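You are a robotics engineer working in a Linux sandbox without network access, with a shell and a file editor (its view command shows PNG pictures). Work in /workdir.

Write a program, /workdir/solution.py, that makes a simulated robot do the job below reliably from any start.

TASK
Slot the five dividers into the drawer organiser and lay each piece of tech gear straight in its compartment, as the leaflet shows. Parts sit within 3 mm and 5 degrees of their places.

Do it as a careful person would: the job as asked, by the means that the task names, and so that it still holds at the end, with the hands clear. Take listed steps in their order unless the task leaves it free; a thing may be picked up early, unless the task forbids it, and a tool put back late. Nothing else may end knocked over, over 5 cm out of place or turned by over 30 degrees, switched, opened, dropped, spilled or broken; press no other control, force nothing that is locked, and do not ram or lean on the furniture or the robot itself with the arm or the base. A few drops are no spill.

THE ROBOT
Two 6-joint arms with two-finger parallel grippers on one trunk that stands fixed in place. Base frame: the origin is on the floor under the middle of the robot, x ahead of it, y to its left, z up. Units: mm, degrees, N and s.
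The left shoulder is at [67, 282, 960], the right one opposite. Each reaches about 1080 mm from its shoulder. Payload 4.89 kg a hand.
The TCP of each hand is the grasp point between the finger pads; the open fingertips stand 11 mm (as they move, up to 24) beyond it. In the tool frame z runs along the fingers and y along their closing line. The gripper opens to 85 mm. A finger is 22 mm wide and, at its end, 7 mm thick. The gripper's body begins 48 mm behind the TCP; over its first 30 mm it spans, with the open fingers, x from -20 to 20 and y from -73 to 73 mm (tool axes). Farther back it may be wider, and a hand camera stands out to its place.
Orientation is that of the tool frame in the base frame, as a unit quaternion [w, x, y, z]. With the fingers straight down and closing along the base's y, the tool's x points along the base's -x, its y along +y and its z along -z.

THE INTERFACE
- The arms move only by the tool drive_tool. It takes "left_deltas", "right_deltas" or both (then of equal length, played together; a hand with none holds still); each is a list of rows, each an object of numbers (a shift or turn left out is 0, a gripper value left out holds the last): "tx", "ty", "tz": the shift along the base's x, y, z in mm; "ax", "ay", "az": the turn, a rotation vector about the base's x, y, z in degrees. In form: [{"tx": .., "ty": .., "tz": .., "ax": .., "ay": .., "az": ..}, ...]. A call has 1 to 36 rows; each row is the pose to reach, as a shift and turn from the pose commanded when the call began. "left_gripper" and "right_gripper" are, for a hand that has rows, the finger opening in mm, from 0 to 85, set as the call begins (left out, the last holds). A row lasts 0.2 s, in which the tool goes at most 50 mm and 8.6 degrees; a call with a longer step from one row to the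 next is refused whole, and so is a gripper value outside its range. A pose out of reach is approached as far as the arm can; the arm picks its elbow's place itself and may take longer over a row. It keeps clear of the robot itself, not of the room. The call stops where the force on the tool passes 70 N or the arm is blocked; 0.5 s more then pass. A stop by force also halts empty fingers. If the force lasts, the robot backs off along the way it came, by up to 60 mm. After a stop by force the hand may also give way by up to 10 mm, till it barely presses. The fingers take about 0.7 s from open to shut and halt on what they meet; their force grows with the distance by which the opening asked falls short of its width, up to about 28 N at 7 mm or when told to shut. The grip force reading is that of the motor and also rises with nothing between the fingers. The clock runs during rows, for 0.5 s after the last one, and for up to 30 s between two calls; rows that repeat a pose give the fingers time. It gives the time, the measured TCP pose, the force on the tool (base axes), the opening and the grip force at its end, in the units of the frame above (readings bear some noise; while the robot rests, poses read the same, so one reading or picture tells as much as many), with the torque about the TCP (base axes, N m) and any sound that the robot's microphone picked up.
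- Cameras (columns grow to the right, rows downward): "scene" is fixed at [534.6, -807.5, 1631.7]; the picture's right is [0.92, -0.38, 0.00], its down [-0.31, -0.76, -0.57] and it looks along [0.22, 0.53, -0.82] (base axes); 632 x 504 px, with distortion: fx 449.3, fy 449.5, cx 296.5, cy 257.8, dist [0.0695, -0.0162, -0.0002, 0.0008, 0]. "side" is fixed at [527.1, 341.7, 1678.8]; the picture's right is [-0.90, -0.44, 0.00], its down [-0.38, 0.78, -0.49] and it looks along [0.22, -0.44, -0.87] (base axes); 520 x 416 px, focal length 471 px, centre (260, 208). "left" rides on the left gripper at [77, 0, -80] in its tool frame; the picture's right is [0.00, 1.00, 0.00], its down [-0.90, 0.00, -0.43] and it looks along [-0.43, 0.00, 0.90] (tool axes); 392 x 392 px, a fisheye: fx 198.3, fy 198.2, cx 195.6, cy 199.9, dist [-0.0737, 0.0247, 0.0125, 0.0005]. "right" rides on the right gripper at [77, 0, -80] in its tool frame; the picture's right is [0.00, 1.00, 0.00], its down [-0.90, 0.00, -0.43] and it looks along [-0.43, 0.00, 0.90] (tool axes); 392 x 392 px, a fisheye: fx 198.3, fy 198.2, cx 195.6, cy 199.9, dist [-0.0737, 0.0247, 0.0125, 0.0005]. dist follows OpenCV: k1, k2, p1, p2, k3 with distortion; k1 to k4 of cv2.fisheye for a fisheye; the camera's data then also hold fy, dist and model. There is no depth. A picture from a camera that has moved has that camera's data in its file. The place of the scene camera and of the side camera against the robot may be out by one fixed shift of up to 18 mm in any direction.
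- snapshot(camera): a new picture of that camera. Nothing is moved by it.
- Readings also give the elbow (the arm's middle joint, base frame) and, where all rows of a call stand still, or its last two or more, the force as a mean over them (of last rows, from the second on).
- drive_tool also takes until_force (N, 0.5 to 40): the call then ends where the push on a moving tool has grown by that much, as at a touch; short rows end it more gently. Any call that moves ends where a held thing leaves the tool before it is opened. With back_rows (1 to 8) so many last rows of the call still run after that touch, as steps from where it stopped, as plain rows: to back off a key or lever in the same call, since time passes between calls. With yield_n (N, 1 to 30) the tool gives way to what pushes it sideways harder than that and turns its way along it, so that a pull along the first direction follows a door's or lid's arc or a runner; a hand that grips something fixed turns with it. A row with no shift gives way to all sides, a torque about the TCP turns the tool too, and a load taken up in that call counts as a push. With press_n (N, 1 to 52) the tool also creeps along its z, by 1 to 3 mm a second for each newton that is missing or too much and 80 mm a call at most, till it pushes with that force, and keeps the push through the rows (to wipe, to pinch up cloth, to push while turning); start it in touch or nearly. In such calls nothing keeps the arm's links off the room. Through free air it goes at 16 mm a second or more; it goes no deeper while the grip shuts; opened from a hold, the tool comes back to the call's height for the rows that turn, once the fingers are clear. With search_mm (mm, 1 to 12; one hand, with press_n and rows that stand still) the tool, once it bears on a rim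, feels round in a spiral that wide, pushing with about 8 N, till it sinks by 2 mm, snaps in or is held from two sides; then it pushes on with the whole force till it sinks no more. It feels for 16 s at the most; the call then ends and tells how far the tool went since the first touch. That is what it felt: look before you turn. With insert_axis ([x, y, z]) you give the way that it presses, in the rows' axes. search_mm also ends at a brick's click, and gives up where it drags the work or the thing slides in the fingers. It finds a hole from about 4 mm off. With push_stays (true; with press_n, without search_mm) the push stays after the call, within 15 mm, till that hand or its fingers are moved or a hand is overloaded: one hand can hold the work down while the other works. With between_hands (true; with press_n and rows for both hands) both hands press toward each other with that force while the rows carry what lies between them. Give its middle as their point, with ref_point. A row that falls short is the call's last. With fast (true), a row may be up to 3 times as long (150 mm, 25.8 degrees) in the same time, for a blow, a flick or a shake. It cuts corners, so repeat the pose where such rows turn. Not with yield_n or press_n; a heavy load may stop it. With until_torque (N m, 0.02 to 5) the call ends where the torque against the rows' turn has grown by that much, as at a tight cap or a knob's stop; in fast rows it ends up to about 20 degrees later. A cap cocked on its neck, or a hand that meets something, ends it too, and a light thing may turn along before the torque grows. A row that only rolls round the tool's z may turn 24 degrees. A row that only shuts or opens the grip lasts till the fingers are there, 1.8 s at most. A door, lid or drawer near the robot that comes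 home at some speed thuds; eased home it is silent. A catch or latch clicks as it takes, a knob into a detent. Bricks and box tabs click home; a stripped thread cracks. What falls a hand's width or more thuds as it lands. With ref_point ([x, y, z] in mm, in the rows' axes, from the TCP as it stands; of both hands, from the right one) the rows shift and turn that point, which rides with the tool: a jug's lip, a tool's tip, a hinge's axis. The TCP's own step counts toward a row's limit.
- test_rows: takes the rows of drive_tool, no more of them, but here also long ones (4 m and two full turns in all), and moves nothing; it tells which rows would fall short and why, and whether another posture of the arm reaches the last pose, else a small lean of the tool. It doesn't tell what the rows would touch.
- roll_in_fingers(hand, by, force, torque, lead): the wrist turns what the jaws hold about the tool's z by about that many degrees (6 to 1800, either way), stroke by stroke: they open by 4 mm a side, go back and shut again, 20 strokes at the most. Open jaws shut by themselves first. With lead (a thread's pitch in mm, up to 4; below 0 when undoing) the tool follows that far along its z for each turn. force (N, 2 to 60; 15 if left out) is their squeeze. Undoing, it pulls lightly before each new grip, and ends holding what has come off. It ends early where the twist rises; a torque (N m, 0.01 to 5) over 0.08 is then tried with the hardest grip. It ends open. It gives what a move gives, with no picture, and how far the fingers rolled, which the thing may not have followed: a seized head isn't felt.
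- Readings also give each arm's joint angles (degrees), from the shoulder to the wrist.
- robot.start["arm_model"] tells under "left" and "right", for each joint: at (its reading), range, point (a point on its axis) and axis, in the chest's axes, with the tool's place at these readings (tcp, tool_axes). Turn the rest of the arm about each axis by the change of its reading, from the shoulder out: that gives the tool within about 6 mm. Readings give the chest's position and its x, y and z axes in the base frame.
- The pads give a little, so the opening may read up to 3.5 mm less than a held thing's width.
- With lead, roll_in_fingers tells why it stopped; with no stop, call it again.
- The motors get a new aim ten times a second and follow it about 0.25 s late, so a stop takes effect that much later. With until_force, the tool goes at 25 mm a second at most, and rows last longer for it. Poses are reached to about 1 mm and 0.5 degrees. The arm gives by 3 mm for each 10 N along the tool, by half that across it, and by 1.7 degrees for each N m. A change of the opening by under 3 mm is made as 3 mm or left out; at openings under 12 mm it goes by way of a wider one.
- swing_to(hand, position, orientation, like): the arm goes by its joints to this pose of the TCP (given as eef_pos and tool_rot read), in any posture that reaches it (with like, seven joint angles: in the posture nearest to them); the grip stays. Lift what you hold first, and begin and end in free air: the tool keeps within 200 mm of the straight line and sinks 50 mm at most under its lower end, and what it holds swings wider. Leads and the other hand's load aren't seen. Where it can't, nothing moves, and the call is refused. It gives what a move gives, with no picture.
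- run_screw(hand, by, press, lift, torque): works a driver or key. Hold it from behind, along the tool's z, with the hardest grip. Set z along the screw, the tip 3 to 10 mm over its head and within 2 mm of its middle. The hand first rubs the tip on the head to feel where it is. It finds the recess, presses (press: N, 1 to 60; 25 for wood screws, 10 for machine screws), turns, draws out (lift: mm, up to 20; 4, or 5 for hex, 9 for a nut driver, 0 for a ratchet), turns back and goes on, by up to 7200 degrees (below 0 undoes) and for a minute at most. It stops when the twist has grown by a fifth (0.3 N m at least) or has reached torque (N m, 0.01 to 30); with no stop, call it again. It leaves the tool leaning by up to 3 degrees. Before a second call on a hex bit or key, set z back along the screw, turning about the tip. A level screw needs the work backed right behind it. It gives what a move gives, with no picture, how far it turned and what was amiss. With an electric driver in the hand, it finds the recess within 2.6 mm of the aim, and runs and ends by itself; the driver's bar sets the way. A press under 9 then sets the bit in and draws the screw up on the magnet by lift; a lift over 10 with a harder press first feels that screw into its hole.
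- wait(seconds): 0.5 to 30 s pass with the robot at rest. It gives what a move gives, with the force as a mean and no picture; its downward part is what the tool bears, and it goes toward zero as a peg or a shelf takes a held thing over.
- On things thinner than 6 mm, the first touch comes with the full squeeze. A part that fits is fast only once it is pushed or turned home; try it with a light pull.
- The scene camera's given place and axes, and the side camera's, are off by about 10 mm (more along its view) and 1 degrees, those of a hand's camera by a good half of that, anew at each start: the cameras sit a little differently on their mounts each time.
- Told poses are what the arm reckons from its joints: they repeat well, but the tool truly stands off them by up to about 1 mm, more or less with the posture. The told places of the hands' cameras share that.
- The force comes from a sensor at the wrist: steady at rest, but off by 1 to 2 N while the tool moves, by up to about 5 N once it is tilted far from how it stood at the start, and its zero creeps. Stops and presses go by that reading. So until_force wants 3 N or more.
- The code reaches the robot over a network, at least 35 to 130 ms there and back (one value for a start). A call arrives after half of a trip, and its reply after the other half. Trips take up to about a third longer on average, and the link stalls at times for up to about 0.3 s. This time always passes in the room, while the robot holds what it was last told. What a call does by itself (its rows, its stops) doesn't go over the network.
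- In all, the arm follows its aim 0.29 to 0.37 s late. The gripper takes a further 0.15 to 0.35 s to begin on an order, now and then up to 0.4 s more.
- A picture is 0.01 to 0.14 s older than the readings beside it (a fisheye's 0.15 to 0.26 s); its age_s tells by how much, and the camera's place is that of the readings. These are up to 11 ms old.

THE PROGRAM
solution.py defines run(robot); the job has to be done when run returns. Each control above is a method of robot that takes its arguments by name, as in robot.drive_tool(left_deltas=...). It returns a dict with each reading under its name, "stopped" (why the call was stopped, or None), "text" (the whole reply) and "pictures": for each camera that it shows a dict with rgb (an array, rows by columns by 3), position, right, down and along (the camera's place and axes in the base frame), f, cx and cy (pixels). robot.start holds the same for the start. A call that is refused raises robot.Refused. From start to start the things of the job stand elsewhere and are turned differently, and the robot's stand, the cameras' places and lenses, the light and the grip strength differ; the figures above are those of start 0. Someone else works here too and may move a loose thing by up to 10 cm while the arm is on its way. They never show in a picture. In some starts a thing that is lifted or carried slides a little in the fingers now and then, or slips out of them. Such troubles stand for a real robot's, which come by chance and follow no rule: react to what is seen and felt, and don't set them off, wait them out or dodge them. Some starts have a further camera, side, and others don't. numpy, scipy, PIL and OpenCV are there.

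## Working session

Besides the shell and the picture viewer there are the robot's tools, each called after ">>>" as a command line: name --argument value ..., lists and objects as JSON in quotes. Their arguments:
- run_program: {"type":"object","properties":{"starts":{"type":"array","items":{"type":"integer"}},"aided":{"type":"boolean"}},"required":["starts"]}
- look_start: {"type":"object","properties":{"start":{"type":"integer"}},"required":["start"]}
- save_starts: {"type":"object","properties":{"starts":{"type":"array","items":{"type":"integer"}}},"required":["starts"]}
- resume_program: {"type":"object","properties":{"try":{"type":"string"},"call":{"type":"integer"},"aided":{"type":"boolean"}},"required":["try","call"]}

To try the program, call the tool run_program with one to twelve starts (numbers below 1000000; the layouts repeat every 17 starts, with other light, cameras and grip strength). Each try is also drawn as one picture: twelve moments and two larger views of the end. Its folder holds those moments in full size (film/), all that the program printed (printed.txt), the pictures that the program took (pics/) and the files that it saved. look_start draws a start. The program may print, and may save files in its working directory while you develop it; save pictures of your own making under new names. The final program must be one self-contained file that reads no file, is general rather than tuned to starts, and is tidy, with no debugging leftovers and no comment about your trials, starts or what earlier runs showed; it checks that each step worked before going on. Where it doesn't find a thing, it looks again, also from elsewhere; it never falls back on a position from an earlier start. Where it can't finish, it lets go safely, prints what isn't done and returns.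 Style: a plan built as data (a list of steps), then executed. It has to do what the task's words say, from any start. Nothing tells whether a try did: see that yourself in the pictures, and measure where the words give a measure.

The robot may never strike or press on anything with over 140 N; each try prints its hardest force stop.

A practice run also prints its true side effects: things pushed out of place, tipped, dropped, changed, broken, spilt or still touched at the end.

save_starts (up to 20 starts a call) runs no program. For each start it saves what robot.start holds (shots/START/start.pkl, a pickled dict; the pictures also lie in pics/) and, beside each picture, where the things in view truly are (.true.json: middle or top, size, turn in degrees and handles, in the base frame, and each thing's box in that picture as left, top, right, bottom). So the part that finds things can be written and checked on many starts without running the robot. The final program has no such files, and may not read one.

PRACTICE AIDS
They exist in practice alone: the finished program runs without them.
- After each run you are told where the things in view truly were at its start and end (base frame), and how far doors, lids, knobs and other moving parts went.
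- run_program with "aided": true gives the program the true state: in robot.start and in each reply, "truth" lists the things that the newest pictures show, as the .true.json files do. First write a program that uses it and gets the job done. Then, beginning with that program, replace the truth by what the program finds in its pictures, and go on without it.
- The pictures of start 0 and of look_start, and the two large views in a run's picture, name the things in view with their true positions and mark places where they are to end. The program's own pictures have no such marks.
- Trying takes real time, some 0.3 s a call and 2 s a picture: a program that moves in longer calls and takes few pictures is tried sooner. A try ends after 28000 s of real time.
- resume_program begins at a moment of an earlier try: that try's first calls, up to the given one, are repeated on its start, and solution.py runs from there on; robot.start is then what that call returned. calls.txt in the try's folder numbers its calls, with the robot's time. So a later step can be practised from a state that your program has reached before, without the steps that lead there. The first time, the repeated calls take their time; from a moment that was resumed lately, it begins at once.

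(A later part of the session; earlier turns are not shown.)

View /workdir/v/a.png

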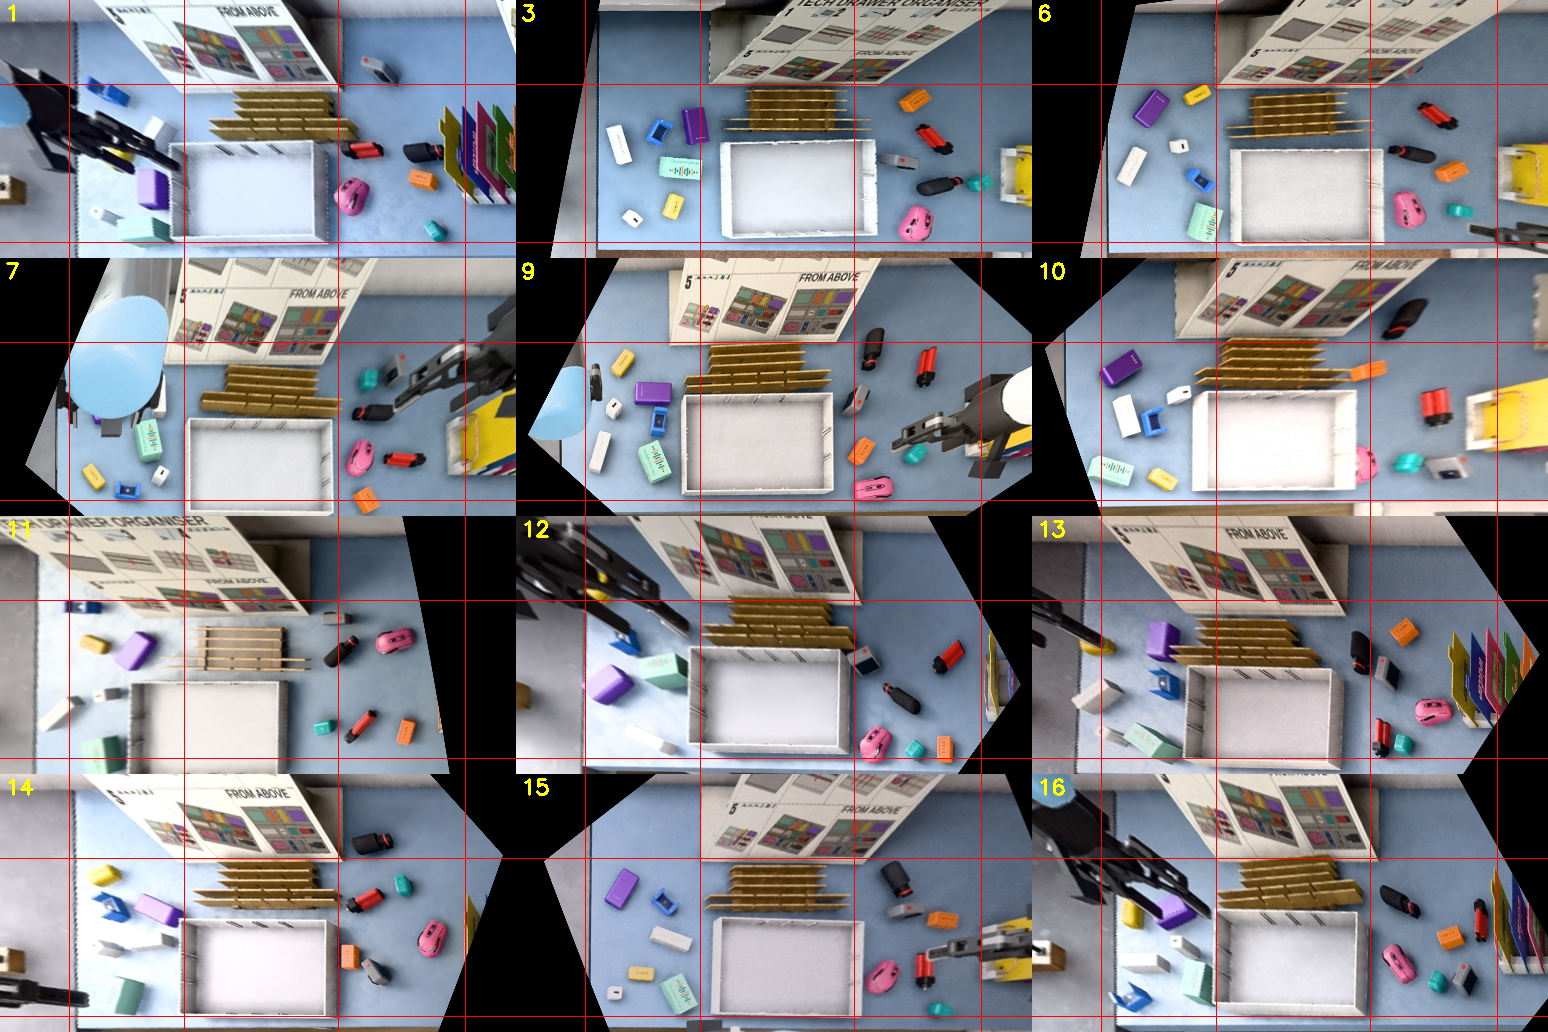

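```bash
cd /workdir; ls; cat build.sh; wc -l parts/*
```

```text
__pycache__
build.sh
cam.py
collect.py
core.py
dev.py
edg.py
grip.py
leaf.py
meas.py
mont.py
obst.py
parts
pics
runs
shots
solution.py
start0
t1.py
v
cat parts/[a-z]_*.py > core.py
  199 parts/a_geometry.py
  150 parts/b_vision.py
    8 parts/c_things.py
  100 parts/d_arm.py
  457 total
```

```bash
cd /workdir; cat parts/a_geometry.py parts/b_vision.py
```

```text
"""Slots five dividers into a drawer organiser and lays twelve pieces of gear in it.

Every thing is found by fitting the edges of its known shape to pictures from the hand
cameras, which are first calibrated on the organiser's rim. Units: mm, degrees, N.
"""
import itertools
from dataclasses import dataclass
from functools import lru_cache

import cv2
import numpy as np
from scipy.spatial import ConvexHull
from scipy.spatial.transform import Rotation

TABLE = 740.0
UP = np.array([0.0, 0.0, 1.0])


class Trouble(Exception):
    """A step can't be finished."""


# ---------------------------------------------------------------- frames and shapes

def turn(x=0.0, y=0.0, z=0.0):
    """The rotation matrix of a rotation vector in degrees."""
    return cv2.Rodrigues(np.radians(np.array([x, y, z], float)))[0]


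def rotvec(matrix):
    return Rotation.from_matrix(matrix).as_rotvec(degrees=True)


def wrap(angle, period=360.0):
    return (angle + period / 2) % period - period / 2


def unit(vectors):
    return vectors / (np.linalg.norm(vectors, axis=-1, keepdims=True) + 1e-12)


class Frame:
    """A rigid pose. Calling it carries points from its own axes into the outer ones."""

    def __init__(self, p=(0, 0, 0), R=np.eye(3)):
        self.p = np.array(p, float)
        self.R = R

    def __call__(self, points):
        return np.asarray(points, float) @ self.R.T + self.p

    def __matmul__(self, inner):
        return Frame(self(inner.p), self.R @ inner.R)

    def inverse(self):
        return Frame(-self.p @ self.R, self.R.T)

    def shifted(self, shift):
        return Frame(self.p + shift, self.R)

    def at_height(self, z):
        return Frame([*self.p[:2], z], self.R)

    @property
    def yaw(self):
        return np.degrees(np.arctan2(self.R[1, 0], self.R[0, 0]))


def flat(x, y, yaw=0.0, z=0.0):
    return Frame([x, y, z], turn(z=yaw))


def nudge(six):
    return Frame(six[:3], turn(*six[3:]))


class Solid:
    """A convex body with points along its edges."""

    def __init__(self, corners, spacing=3.0):
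        self.corners = np.array(corners, float)
        hull = ConvexHull(self.corners)
        self.planes = np.unique(hull.equations.round(6), axis=0)
        points, tangents, faces, lengths = [], [], [], []
        for face, (triangle, neighbours) in enumerate(zip(hull.simplices, hull.neighbors)):
            for k, other in enumerate(neighbours):
                pair = hull.equations[[face, other]]
                if other < face or pair[0, :3] @ pair[1, :3] > 0.99999:
                    continue
                a, b = self.corners[np.delete(triangle, k)]
                length = np.linalg.norm(b - a)
                count = int(np.ceil(length / spacing))
                points += [a + (b - a) * (i + 0.5) / count for i in range(count)]
                tangents += [(b - a) / length] * count
                faces += [pair] * count
                lengths += [length / count] * count
        self.points, self.tangents = np.array(points), np.array(tangents)
        self.faces, self.lengths = np.array(faces), np.array(lengths)
        self.sharp = (self.faces[:, 0, :3] * self.faces[:, 1, :3]).sum(1) < 0.3

    def depth(self, points):
        """Roughly the distance from the surface, negative inside."""
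        return (points @ self.planes[:, :3].T + self.planes[:, 3]).max(-1)

    def span(self, eye, points, margin=0.0):
        """Where the rays from the eye (0) through the points (1) enter and leave the body."""
        height = self.planes[:, :3] @ eye + self.planes[:, 3] - margin
        rate = (points - eye) @ self.planes[:, :3].T
        cut = -height / np.where(np.abs(rate) < 1e-9, 1e-9, rate)
        return np.where(rate <= -1e-9, cut, 0).max(-1), np.where(rate > -1e-9, cut, 9).min(-1)

    def hides(self, eye, points, margin=0.0):
        enter, leave = self.span(eye, points, margin)
        return (enter < leave) & (enter < 1)


def box(xs, ys, zs, spacing=3.0):
    return Solid(list(itertools.product(xs, ys, zs)), spacing)


def block(length, width, height, spacing=3.0):
    """A box that stands on its frame's origin."""
    return box((-length / 2, length / 2), (-width / 2, width / 2), (0, height), spacing)


def rounded(xs, ys, zs, radius):
    """A box with rounded edges."""
    low, high = np.transpose([xs, ys, zs])
    ways = unit(np.array([w for w in itertools.product((0, 1, 2), repeat=3) if 2 in w], float))
    return Solid([np.where(side, high - radius + radius * way, low + radius - radius * way)
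                  for side in itertools.product((0, 1), repeat=3) for way in ways])


def lathe(profile, y, z):
    """A round body along x; the profile lists (x, radius)."""
    angles = np.radians(np.arange(0, 360, 15))
    return Solid([(x, y + r * np.cos(a), z + r * np.sin(a)) for x, r in profile for a in angles])


@dataclass(eq=False)
class Shape:
    """Solids that move as one. A bright shape is lighter than all that lies round it."""
    solids: list
    bright: bool = False
    inner_edges: bool = False

    def edges(self, eye):
        """The edge points that show from the eye, their tangents, outward ways and lengths."""
        found = []
        for solid in self.solids:
            facing = solid.faces[:, :, :3] @ eye + solid.faces[:, :, 3] > 0
            keep = facing[:, 0] != facing[:, 1]
            if not self.bright:
                keep |= facing.all(1) & solid.sharp
            points = solid.points[keep]
            shows = np.ones(len(points), bool)
            for other in self.solids:
                if other is not solid:
                    enter, leave = other.span(eye, points, 0.2)
                    shows &= (enter > leave) | (self.inner_edges & (enter > 1))
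            outward = solid.faces[keep][:, :, :3].sum(1)
            found.append(np.c_[points, solid.tangents[keep], outward, solid.lengths[keep]][shows])
        found = np.vstack(found)
        return found[:, :3], found[:, 3:6], found[:, 6:9], found[:, 9]


# ---------------------------------------------------------------- the hand's own shape

DOWN = np.diag([-1.0, 1.0, -1.0])
CAMERA_IN_TOOL = Frame([77, 0, -80], np.array([[0, 1, 0], [-0.903, 0, -0.429], [-0.429, 0, 0.903]]).T)


def tool_axes(yaw, pitch=0.0, roll=0.0):
    """Fingers down, swung by pitch in the plane of the pads and by roll across it."""
    return turn(z=yaw) @ turn(x=roll) @ turn(y=-pitch) @ DOWN


def tip_length(opening):
    """How far the fingertips stand beyond the TCP."""
    return float(np.interp(opening, [0, 20, 40, 50, 60, 72, 85], [24.3, 24.1, 22.6, 21, 18.8, 15.5, 11]))


@lru_cache(maxsize=None)
def gripper_solids(opening):
    """Fingers, links, palm, wrist and the two housings at a whole-numbered opening."""
    inner, tip, knuckle = opening / 2, tip_length(opening), 63 + opening / 8.5
    finger = [(inner, tip), (inner + 7, tip), (inner + 10.5, tip - 7), (inner + 11, tip - 38), (inner, tip - 38)]
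    links = [(inner, tip - 38), (inner + 25, tip - 40), (knuckle, -62), (knuckle, -90), (min(inner, 15), -90)]
    solids = [Solid([(x, side * y, z) for x in (-half, half) for y, z in outline], spacing)
              for side in (-1, 1) for outline, half, spacing in ((finger, 11, 2.5), (links, 19, 8))]
    return solids + [box((-20, 20), (-27, 27), (-90, -48), 8), box((-58, 38), (-36, 36), (-290, -83), 15),
                     box((62, 101), (-16, 16), (-116, -82), 10)]


@lru_cache(maxsize=None)
def gripper_points(opening):
    return np.vstack([np.r_[solid.points, solid.corners] for solid in gripper_solids(opening)])


# ---------------------------------------------------------------- pictures and edge fitting

def lookup(image, pixels, mode=cv2.INTER_LINEAR):
    """The image's values at an array of (column, row) places."""
    places = np.asarray(pixels, np.float32).reshape(-1, 2)
    count = len(places)
    places = np.r_[places, np.zeros((1024 - count % 1024, 2), np.float32)].reshape(-1, 1024, 2)
    values = cv2.remap(image, places, None, mode, borderMode=cv2.BORDER_REPLICATE)
    return values.reshape(-1, *image.shape[2:])[:count].reshape(np.shape(pixels)[:-1] + image.shape[2:])


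class View:
    """One picture from a hand's fisheye camera."""

    def __init__(self, picture, arm):
        self.rgb = picture["rgb"].astype(np.float32)
        self.focal = np.array([picture["f"], picture["fy"]])
        self.centre = np.array([picture["cx"], picture["cy"]])
        self.bend = np.r_[np.array(picture["dist"])[::-1], 1]
        axes = np.array([picture["right"], picture["down"], picture["along"]]).T
        self.told = Frame(picture["position"], Rotation.from_matrix(axes).as_matrix())
        self.arm, self.tool, self.opening = arm, arm.pose, arm.opening

    @property
    def camera(self):
        return self.told @ self.arm.mount

    def project(self, points):
        """The pixels of points that are given in the camera's axes."""
        radius = np.hypot(points[..., 0], points[..., 1]) + 1e-9
        angle = np.arctan2(radius, points[..., 2])
        scale = angle * np.polyval(self.bend, np.minimum(angle, 1.4) ** 2) / radius
        return self.centre + self.focal * points[..., :2] * scale[..., None]

    def pixels(self, points):
        return self.project(self.camera.inverse()(points))

    def inside(self, pixels):
        limit = np.array(self.rgb.shape[1::-1]) - 5
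        return ((pixels > 4) & (pixels < limit)).all(-1) & (np.linalg.norm(pixels - self.centre, axis=-1) < 200)

    def shows(self, points, screens=()):
        """Which points lie in the picture, behind neither the gripper nor a (solid, frame) of screens."""
        shown = self.inside(self.pixels(points))
        fingers = [(solid, self.tool) for solid in gripper_solids(round(self.opening))[:5]]
        for margin, bodies in ((2.5, fingers), (1.5, screens)):
            for solid, frame in bodies:
                local = frame.inverse()
                shown &= ~solid.hides(local(self.camera.p), local(points), margin)
        return shown

    def edges(self, shape, in_camera, screens=()):
        """The shape's visible edge points, with their pixels, outward normals and lengths in pixels."""
        points, tangents, outward, lengths = shape.edges(in_camera.inverse().p)
        pixels = self.project(in_camera(points))
        along = self.project(in_camera(points + tangents)) - pixels
        normals = unit(along)[:, ::-1] * [1, -1]
        sides = ((self.project(in_camera(points + outward)) - pixels) * normals).sum(1)
        normals *= np.where(sides < 0, -1, 1)[:, None]
        keep = self.shows((self.camera @ in_camera)(points), screens)
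        return points[keep], pixels[keep], normals[keep], (lengths * np.linalg.norm(along, axis=1))[keep]

    def slopes(self, blur):
        """The colours' slopes along columns and rows, after blurring."""
        smooth = cv2.GaussianBlur(self.rgb, (0, 0), blur)
        return [cv2.Sobel(smooth, cv2.CV_32F, *way, scale=blur / 8) for way in ((1, 0), (0, 1))]


def contrast(change, shape):
    """How much of an edge of this shape an outward change of colour is."""
    return -change @ np.float32([0.9, 0.55, 0.25]) if shape.bright else np.linalg.norm(change, axis=-1)


def search(shape, views, guess, reach, step, yaws, screens=()):
    """The flat pose on a grid round the guess at which most of the shape's edges show."""
    xs, ys = (np.arange(-(r // step), r // step + 1) * step for r in np.broadcast_to(reach, 2))
    shifts = np.array([(x, y, 0) for x in xs for y in ys], float)
    scores = np.zeros((len(yaws), len(shifts)))
    for view in views:
        to_camera = view.camera.inverse()
        step_px = step * view.focal[0] / np.linalg.norm(to_camera(guess.p))
        slope_u, slope_v = view.slopes(max(0.8, 0.5 * step_px))
        for score, yaw in zip(scores, yaws):
            in_camera = to_camera @ guess @ flat(0, 0, yaw)
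            points, _, normals, lengths = view.edges(shape, in_camera, screens)
            thin = slice(None, None, 1 + len(points) // 130)
            pixels = view.project(in_camera(points[thin]) + (shifts @ to_camera.R.T)[:, None])
            du, dv = lookup(slope_u, pixels), lookup(slope_v, pixels)
            nu, nv = np.float32(normals[thin].T[..., None])
            sharpness = contrast(du * nu + dv * nv, shape) - np.linalg.norm(du * nv - dv * nu, axis=-1)
            shown = np.tanh(np.maximum(sharpness, 0) / 14) * view.inside(pixels)
            score += shown @ lengths[thin] / (lengths[thin].sum() + 20)
    row, column = np.unravel_index(scores.argmax(), scores.shape)
    return (guess @ flat(0, 0, yaws[row])).shifted(shifts[column])


def match_edges(view, shape, in_camera, reach, screens):
    """For each visible edge point, the sharpest edge of the picture within reach (pixels) of it."""
    points, pixels, normals, lengths = view.edges(shape, in_camera, screens)
    offsets = np.arange(-reach - 0.75, reach + 0.76, 0.25)
    sideways = np.array([-1.2, 0, 1.2])[:, None, None, None] * (normals[:, ::-1] * [1, -1])[:, None]
    places = pixels[:, None] + offsets[:, None] * normals[:, None] + sideways
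    colours = lookup(view.rgb, places, cv2.INTER_CUBIC).mean(0)
    sharpness, offsets = contrast(colours[:, 4:] - colours[:, :-4], shape), offsets[2:-2]
    before, middle, after = sharpness[:, :-2], sharpness[:, 1:-1], sharpness[:, 2:]
    peaks = middle * (middle >= before) * (middle > after) * np.exp(-0.5 * (offsets[1:-1] / reach) ** 2)
    best = np.arange(len(points)), peaks.argmax(1)
    between = (before - after)[best] / np.minimum(2 * (before - 2 * middle + after)[best], -1e-6)
    found = pixels + (offsets[1:-1][best[1]] + 0.25 * np.clip(between, -0.5, 0.5))[:, None] * normals
    trust = np.clip((middle[best] - 5) / 25, 0, 1) * (peaks[best] > 0)
    return points, found, normals, lengths, trust


def align(shape, views, in_cameras, spreads, reaches=(3, 2, 1.5, 1.5), screens=()):
    """Finds the numbers x for which the shape, at in_cameras(x), lies on the edges in the views.

    spreads tells how far each number may be from 0. Also gives the share of the visible
    outline that lies on an edge, and that outline's length in pixels.
    """
    x = np.zeros(len(spreads))
    prior = np.diag(1 / np.square(spreads, dtype=float))
    for reach in reaches:
        matches = [match_edges(view, shape, pose, reach, screens) for view, pose in zip(views, in_cameras(x))]
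        lengths, trust = (np.concatenate([match[k] for match in matches]) for k in (3, 4))

        def misses(numbers):
            return np.concatenate([((view.project(pose(points)) - found) * normals).sum(1)
                                   for view, pose, (points, found, normals, _, _)
                                   in zip(views, in_cameras(numbers), matches)])

        miss = misses(x)
        slopes = np.stack([(misses(x + change) - miss) * 100 for change in np.eye(len(x)) / 100], 1)
        left = miss
        for _ in range(6):
            weights = lengths * trust / (1 + (left / (0.3 * reach)) ** 2) ** 2
            step = -np.linalg.solve(slopes.T * weights @ slopes + prior, slopes.T * weights @ miss + prior @ x)
            left = miss + slopes @ step
        x += step
    on_edge = (np.abs(left) < 0.9) & (trust > 0.1)
    return x, lengths @ on_edge / (lengths.sum() + 1e-9), lengths.sum()


def settle(shape, views, guess, reaches=(3, 2, 1.5, 1.5), screens=()):
    """The flat pose near the guess that fits the views best, and the share of edges that it explains."""
    cameras = [view.camera.inverse() for view in views]
    x, share, length = align(shape, views, lambda x: [camera @ guess @ flat(*x) for camera in cameras],
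                             (10, 10, 10), reaches, screens)
    return guess @ flat(*x), share * (length > 40)
```

```bash
cd /workdir; cat parts/c_things.py parts/d_arm.py; cat collect.py; cat mont.py
```

```text
# ---------------------------------------------------------------- the things of the job

FLOOR, RIM, DIVIDER_HEIGHT, DIVIDER_TOP = 4.0, 34.0, 28.0, 32.0
TRAY = Shape([block(240, 364, RIM, 5)], bright=True)
LEAFLET_LEAN = np.radians(35)
LEAFLET = Shape([Solid([(s * np.sin(LEAFLET_LEAN) + t, y, s * np.cos(LEAFLET_LEAN))
                        for s in (0, 297) for t in (0, 3) for y in (-210, 210)], 6)], bright=True)

# ---------------------------------------------------------------- moving an arm

def split(axes):
    """The yaw and the lean (a level rotation vector) of the tool's axes."""
    across = np.cross(-UP, axes[:, 2])
    lean = unit(across) * np.degrees(np.arctan2(np.linalg.norm(across), -axes[2, 2]))
    return Frame(R=turn(*-lean) @ axes @ DOWN).yaw, lean


class Arm:
    """One arm with its gripper and camera."""

    def __init__(self, robot, name):
        self.robot, self.name = robot, name
        self.side = 1 if name == "left" else -1
        self.mount = Frame()
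        self.read(robot.start)
        self.aim, self.asked = self.pose, self.opening
        model = robot.start["arm_model"][name]
        base, shoulder, _, elbow, wrist, bend, flange = np.array(model["point"])
        normal, hand = unit(np.array(model["axis"][1])), np.array(model["tool_axes"][2])
        links = np.diff([shoulder, elbow, wrist], axis=0)
        self.base = base + robot.start["chest position"]
        self.stretch = np.linalg.norm(np.cross(links, normal), axis=1).sum()
        self.sidestep = (bend - base) @ normal
        self.wrist_link = np.linalg.norm(np.cross(flange - bend, hand))
        self.hand_length = (model["tcp"] - bend) @ hand

    def read(self, reply):
        w, *xyz = reply[self.name + "_tool_rot"]
        self.pose = Frame(reply[self.name + "_eef_pos"], Rotation.from_quat([*xyz, w]).as_matrix())
        self.opening = reply[self.name + "_gripper_width"]
        self.squeeze = reply[self.name + "_finger_force"]
        self.force = np.array(reply.get(self.name + "_mean force", reply[self.name + "_force"]))

    def posture(self, pose):
        """The heading of the arm, the length it has to spare, and the wrist's roll for a pose."""
        wrist = pose.p - self.hand_length * pose.R[:, 2] - self.base
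        heading = np.arctan2(wrist[1], wrist[0]) - np.arcsin(self.sidestep / np.hypot(*wrist[:2]))
        normal = np.array([-np.sin(heading), np.cos(heading), 0])
        link = unit(np.cross(pose.R[:, 2], normal))
        spare = self.stretch - np.linalg.norm(wrist - self.wrist_link * link - self.sidestep * normal)
        return np.degrees(heading), spare, np.degrees(np.arccos(np.clip(-link @ pose.R[:, 0], -1, 1)))

    def reaches(self, *poses):
        return all(spare > 5 and roll < 166 for _, spare, roll in map(self.posture, poses))

    def line(self, start, goal, speed=1.0):
        """The poses of the rows from start to goal; the wrist rolls the way that its range allows."""
        (yaw0, lean0), (yaw1, lean1) = split(start.R), split(goal.R)
        heading0, heading1 = self.posture(start)[0], self.posture(goal)[0]
        yaw0, yaw1 = heading0 + wrap(yaw0 - heading0), heading1 + wrap(yaw1 - heading1)
        swing = np.hypot(yaw1 - yaw0, np.linalg.norm(lean1 - lean0))
        count = int(np.ceil(max(np.linalg.norm(goal.p - start.p) / 40, swing / 7, 1e-3) / speed))
        return [Frame(start.p + f * (goal.p - start.p),
                      turn(*lean0 + f * (lean1 - lean0)) @ turn(z=yaw0 + f * (yaw1 - yaw0)) @ DOWN)
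                for f in np.arange(1, count + 1) / count]

    def drive(self, poses, opening=None, **options):
        """Runs one call through the poses. Gives the reason if it stopped early."""
        rows = [dict(zip(("tx", "ty", "tz", "ax", "ay", "az"),
                         np.r_[pose.p - self.aim.p, rotvec(pose.R @ self.aim.R.T)].tolist())) for pose in poses]
        if opening is not None:
            options[self.name + "_gripper"] = self.asked = float(np.clip(opening, 0, 85))
        reply = self.robot.drive_tool(**{self.name + "_deltas": rows}, **options)
        self.read(reply)
        start, goal, stopped = self.aim, poses[-1], reply["stopped"]
        if stopped and "row's line" in stopped:
            way = unit(goal.p - start.p)
            self.aim = start.shifted(way * ((self.pose.p - start.p) @ way))
        elif stopped or self.reaches(goal) is False and np.linalg.norm(self.pose.p - goal.p) > 3:
            self.aim = self.pose
        else:
            self.aim = goal
        return stopped

    def move(self, *goals, speed=1.0, opening=None, rest=2):
        """Goes through the goals in straight lines and comes to rest. Gives the reason of a stop."""
        poses = []
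        for goal in goals:
            poses += self.line(poses[-1] if poses else self.aim, goal, speed)
        for first in range(0, len(poses), 22):
            last = first + 22 >= len(poses)
            stopped = self.drive(poses[first:first + 22] + poses[-1:] * (rest * last), opening)
            opening = None
            if stopped:
                return stopped
        return None

    def feel(self, goal, force):
        """Goes slowly towards the goal till the push has grown by force. Tells whether it stopped."""
        return bool(self.drive(self.line(self.aim, goal, 0.07)[:36], until_force=force))

    def set_fingers(self, opening):
        self.drive([self.aim] * 6, opening)

    def look(self):
        return View(self.robot.snapshot(camera=self.name)["pictures"][self.name], self)


from core import *
import pickle
def run(robot):
    L,R=Arm(robot,'left'),Arm(robot,'right'); shots=[]; truth=robot.start['truth']
    def look(a,tag):
        r=robot.snapshot(camera=a.name)
        shots.append(dict(hand=a.name,tag=tag,pic=r['pictures'][a.name],p=a.pose.p,R=a.pose.R,w=a.opening,truth=r['truth']))
        return View(r['pictures'][a.name],a)
    def go(a,*g):
        s=a.move(*g)
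        if s: print('STOP',s)
    def within(a,p,yaw):
        p=np.array(p,float); back=unit((a.base-p)*[1,1,0])
        f=Frame(p,tool_axes(yaw))
        while a.posture(f)[1]<6: f=f.shifted(back*4)
        if a.posture(f)[2]>165: return None
        return f
    park=lambda a:Frame([480,a.side*480,1000],tool_axes(0))
    go(L,park(L)); go(R,Frame([760,-170,980],tool_axes(0)))
    v=look(R,'first')
    tray=search(TRAY,[v],flat(730,-170,0,TABLE),(100,170),5,range(-14,15,2)); tray,sh=settle(TRAY,[v],tray,(6,3,2))
    print(tray.p,tray.yaw,sh)
    c=tray.p
    for a in (R,L):
        spots=[(0,(110,-90,900)),(0,(20,100,900)),(90,(50,120,930)),(150,(-100,60,900)),(-90,(-40,-140,930)),(-150,(-40,-70,900))] if a is R else \
              [(0,(110,110,900)),(0,(0,0,900)),(90,(-40,20,930)),(-90,(40,50,930)),(-150,(-100,0,900)),(-150,(0,130,900))]
        for yaw,(dx,dy,z) in spots:
            go(a,within(a,[c[0]+dx,c[1]+dy,z],yaw)); look(a,'cal')
        if a is R:
            for dx,dy,z,yaw in [(200,0,900,0),(170,-100,870,0),(130,0,930,-160)]:
                go(a,within(a,[c[0]+dx,c[1]+dy,z],yaw)); look(a,'rack')
        for x,dy,yaw in [(760,420,-90),(880,400,-90),(820,330,0)]:
            go(a,within(a,[x,c[1]+a.side*dy,950],-yaw*a.side)); look(a,'survey')
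        for t in truth:
            if 'divider' in t['name'] or 'organiser' in t['name'] or np.sign(t['centre'][1]-c[1])!=a.side: continue
            p=np.array(t['centre']); yaw=wrap(t['yaw'],180)
            if p[0]>880: yaw=wrap(yaw+180)
            for yw,off in ((yaw,77),(yaw,0)):
                f=within(a,np.r_[p[:2],0]+turn(z=yw)@[off,0,0]+[0,0,850],yw)
                if f is None: f=within(a,np.r_[p[:2],0]+turn(z=yw)@[off,0,0]+[0,0,850],150)
                if f.p[1]<c[1]-440: f=f.at_height(885)
                hi=within(a,np.r_[f.p[:2],900],split(f.R)[0])
                if off: go(a,within(a,np.r_[a.aim.p[:2],900],split(a.aim.R)[0]) or a.aim,hi or f,f)
                else: go(a,f)
                look(a,t['name'])
        go(a,within(a,np.r_[a.aim.p[:2],930],split(a.aim.R)[0]) or a.aim,park(a))
    pickle.dump(shots,open('shots.pkl','wb'))
import sys,cv2,numpy as np
def mont(files,out,scale=2,cols=2):
    ims=[cv2.resize(cv2.imread(f) if isinstance(f,str) else f,None,fx=scale,fy=scale,interpolation=cv2.INTER_CUBIC) for f in files]
    h=max(i.shape[0] for i in ims); w=max(i.shape[1] for i in ims)
    rows=(len(ims)+cols-1)//cols
    o=np.zeros((rows*h,cols*w,3),np.uint8)
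    for k,i in enumerate(ims): o[k//cols*h:k//cols*h+i.shape[0],k%cols*w:k%cols*w+i.shape[1]]=i
    cv2.imwrite(out,o)
if __name__=='__main__': mont(sys.argv[4:],sys.argv[1],float(sys.argv[2]),int(sys.argv[3]))
```

```bash
cd /workdir; ls runs; ls runs/007_*/pics | head -80; cat t1.py; ls v
```

```text
002_start9
003_start0
004_start2
005_start2
006_start5
007_start0
007_start1
007_start10
007_start12
runs/007_start0/pics:
000_left.json
000_left.png
000_right.json
000_right.png
000_scene.json
000_scene.png
000_side.json
000_side.png
003_right.json
003_right.png
006_right.json
006_right.png
009_right.json
009_right.png
011_right.json
011_right.png
014_right.json
014_right.png
018_right.json
018_right.png
021_right.json
021_right.png
024_right.json
024_right.png
026_right.json
026_right.png

runs/007_start1/pics:
000_left.json
000_left.png
000_right.json
000_right.png
000_scene.json
000_scene.png
000_side.json
000_side.png
004_right.json
004_right.png
006_right.json
006_right.png
009_right.json
009_right.png
011_right.json
011_right.png
014_right.json
014_right.png
018_right.json
018_right.png
021_right.json
021_right.png
024_right.json
024_right.png
026_right.json
026_right.png

runs/007_start10/pics:
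000_left.json
000_left.png
000_right.json
000_right.png
000_scene.json
000_scene.png
000_side.json
000_side.png
003_right.json
003_right.png
006_right.json
006_right.png
008_right.json
008_right.png
011_right.json
011_right.png
013_right.json
013_right.png
017_right.json
017_right.png
020_right.json
020_right.png
023_right.json
from core import *
import pickle,time
class R: pass
r=R(); r.start=pickle.load(open('shots/2/start.pkl','rb'))
for n in ('left','right'):
    a=Arm(r,n); print(a.base,a.stretch,a.sidestep,a.wrist_link,a.hand_length,a.posture(a.pose),r.start[n+'_joint angles'])
S=pickle.load(open('runs/004_start2/shots.pkl','rb'))
V=[]
for s in S[:9]: a.read(s['read']); V.append(View(s['pic'],a))
t=time.time()
g=search(TRAY,V[:1],flat(730,-170,0,TABLE),(100,170),5,range(-14,15,2)); print(g.p,g.yaw,time.time()-t)
g,sh=settle(TRAY,V[:1],g,(6,3,2)); print(g.p,g.yaw,sh,time.time()-t)
for vs in (V,[V[i] for i in (0,2,3,6,7)]):
    x,sh,n=align(TRAY,vs,lambda x:[(v.told@nudge(x[:6])).inverse()@g@flat(*x[6:]) for v in vs],(8,8,8,1,1,1,20,20,5),(9,6,3,2,1.5,1.5)); print(x.round(2),(g@flat(*x[6:])).p,(g@flat(*x[6:])).yaw,sh,n,time.time()-t)
a.png
b.png
c.png
m0.png
m1.png
m2.png
```

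View /workdir/start0/pics/000_scene.png

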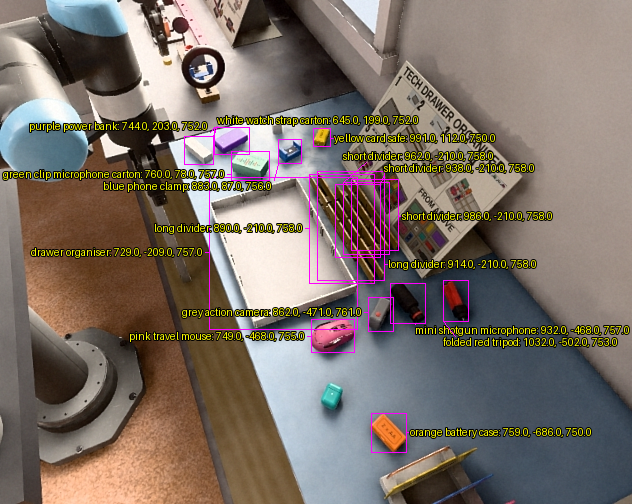

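```bash
cd /workdir; python3 mont.py v/a.png 1.6 2 runs/007_start0/pics/003_right.png runs/007_start1/pics/004_right.png runs/007_start10/pics/003_right.png $(ls runs/007_start12/pics/*_right.png | sed -n 2p); ls runs/007_start12/pics/*.png | wc -l
```

```text
46
```

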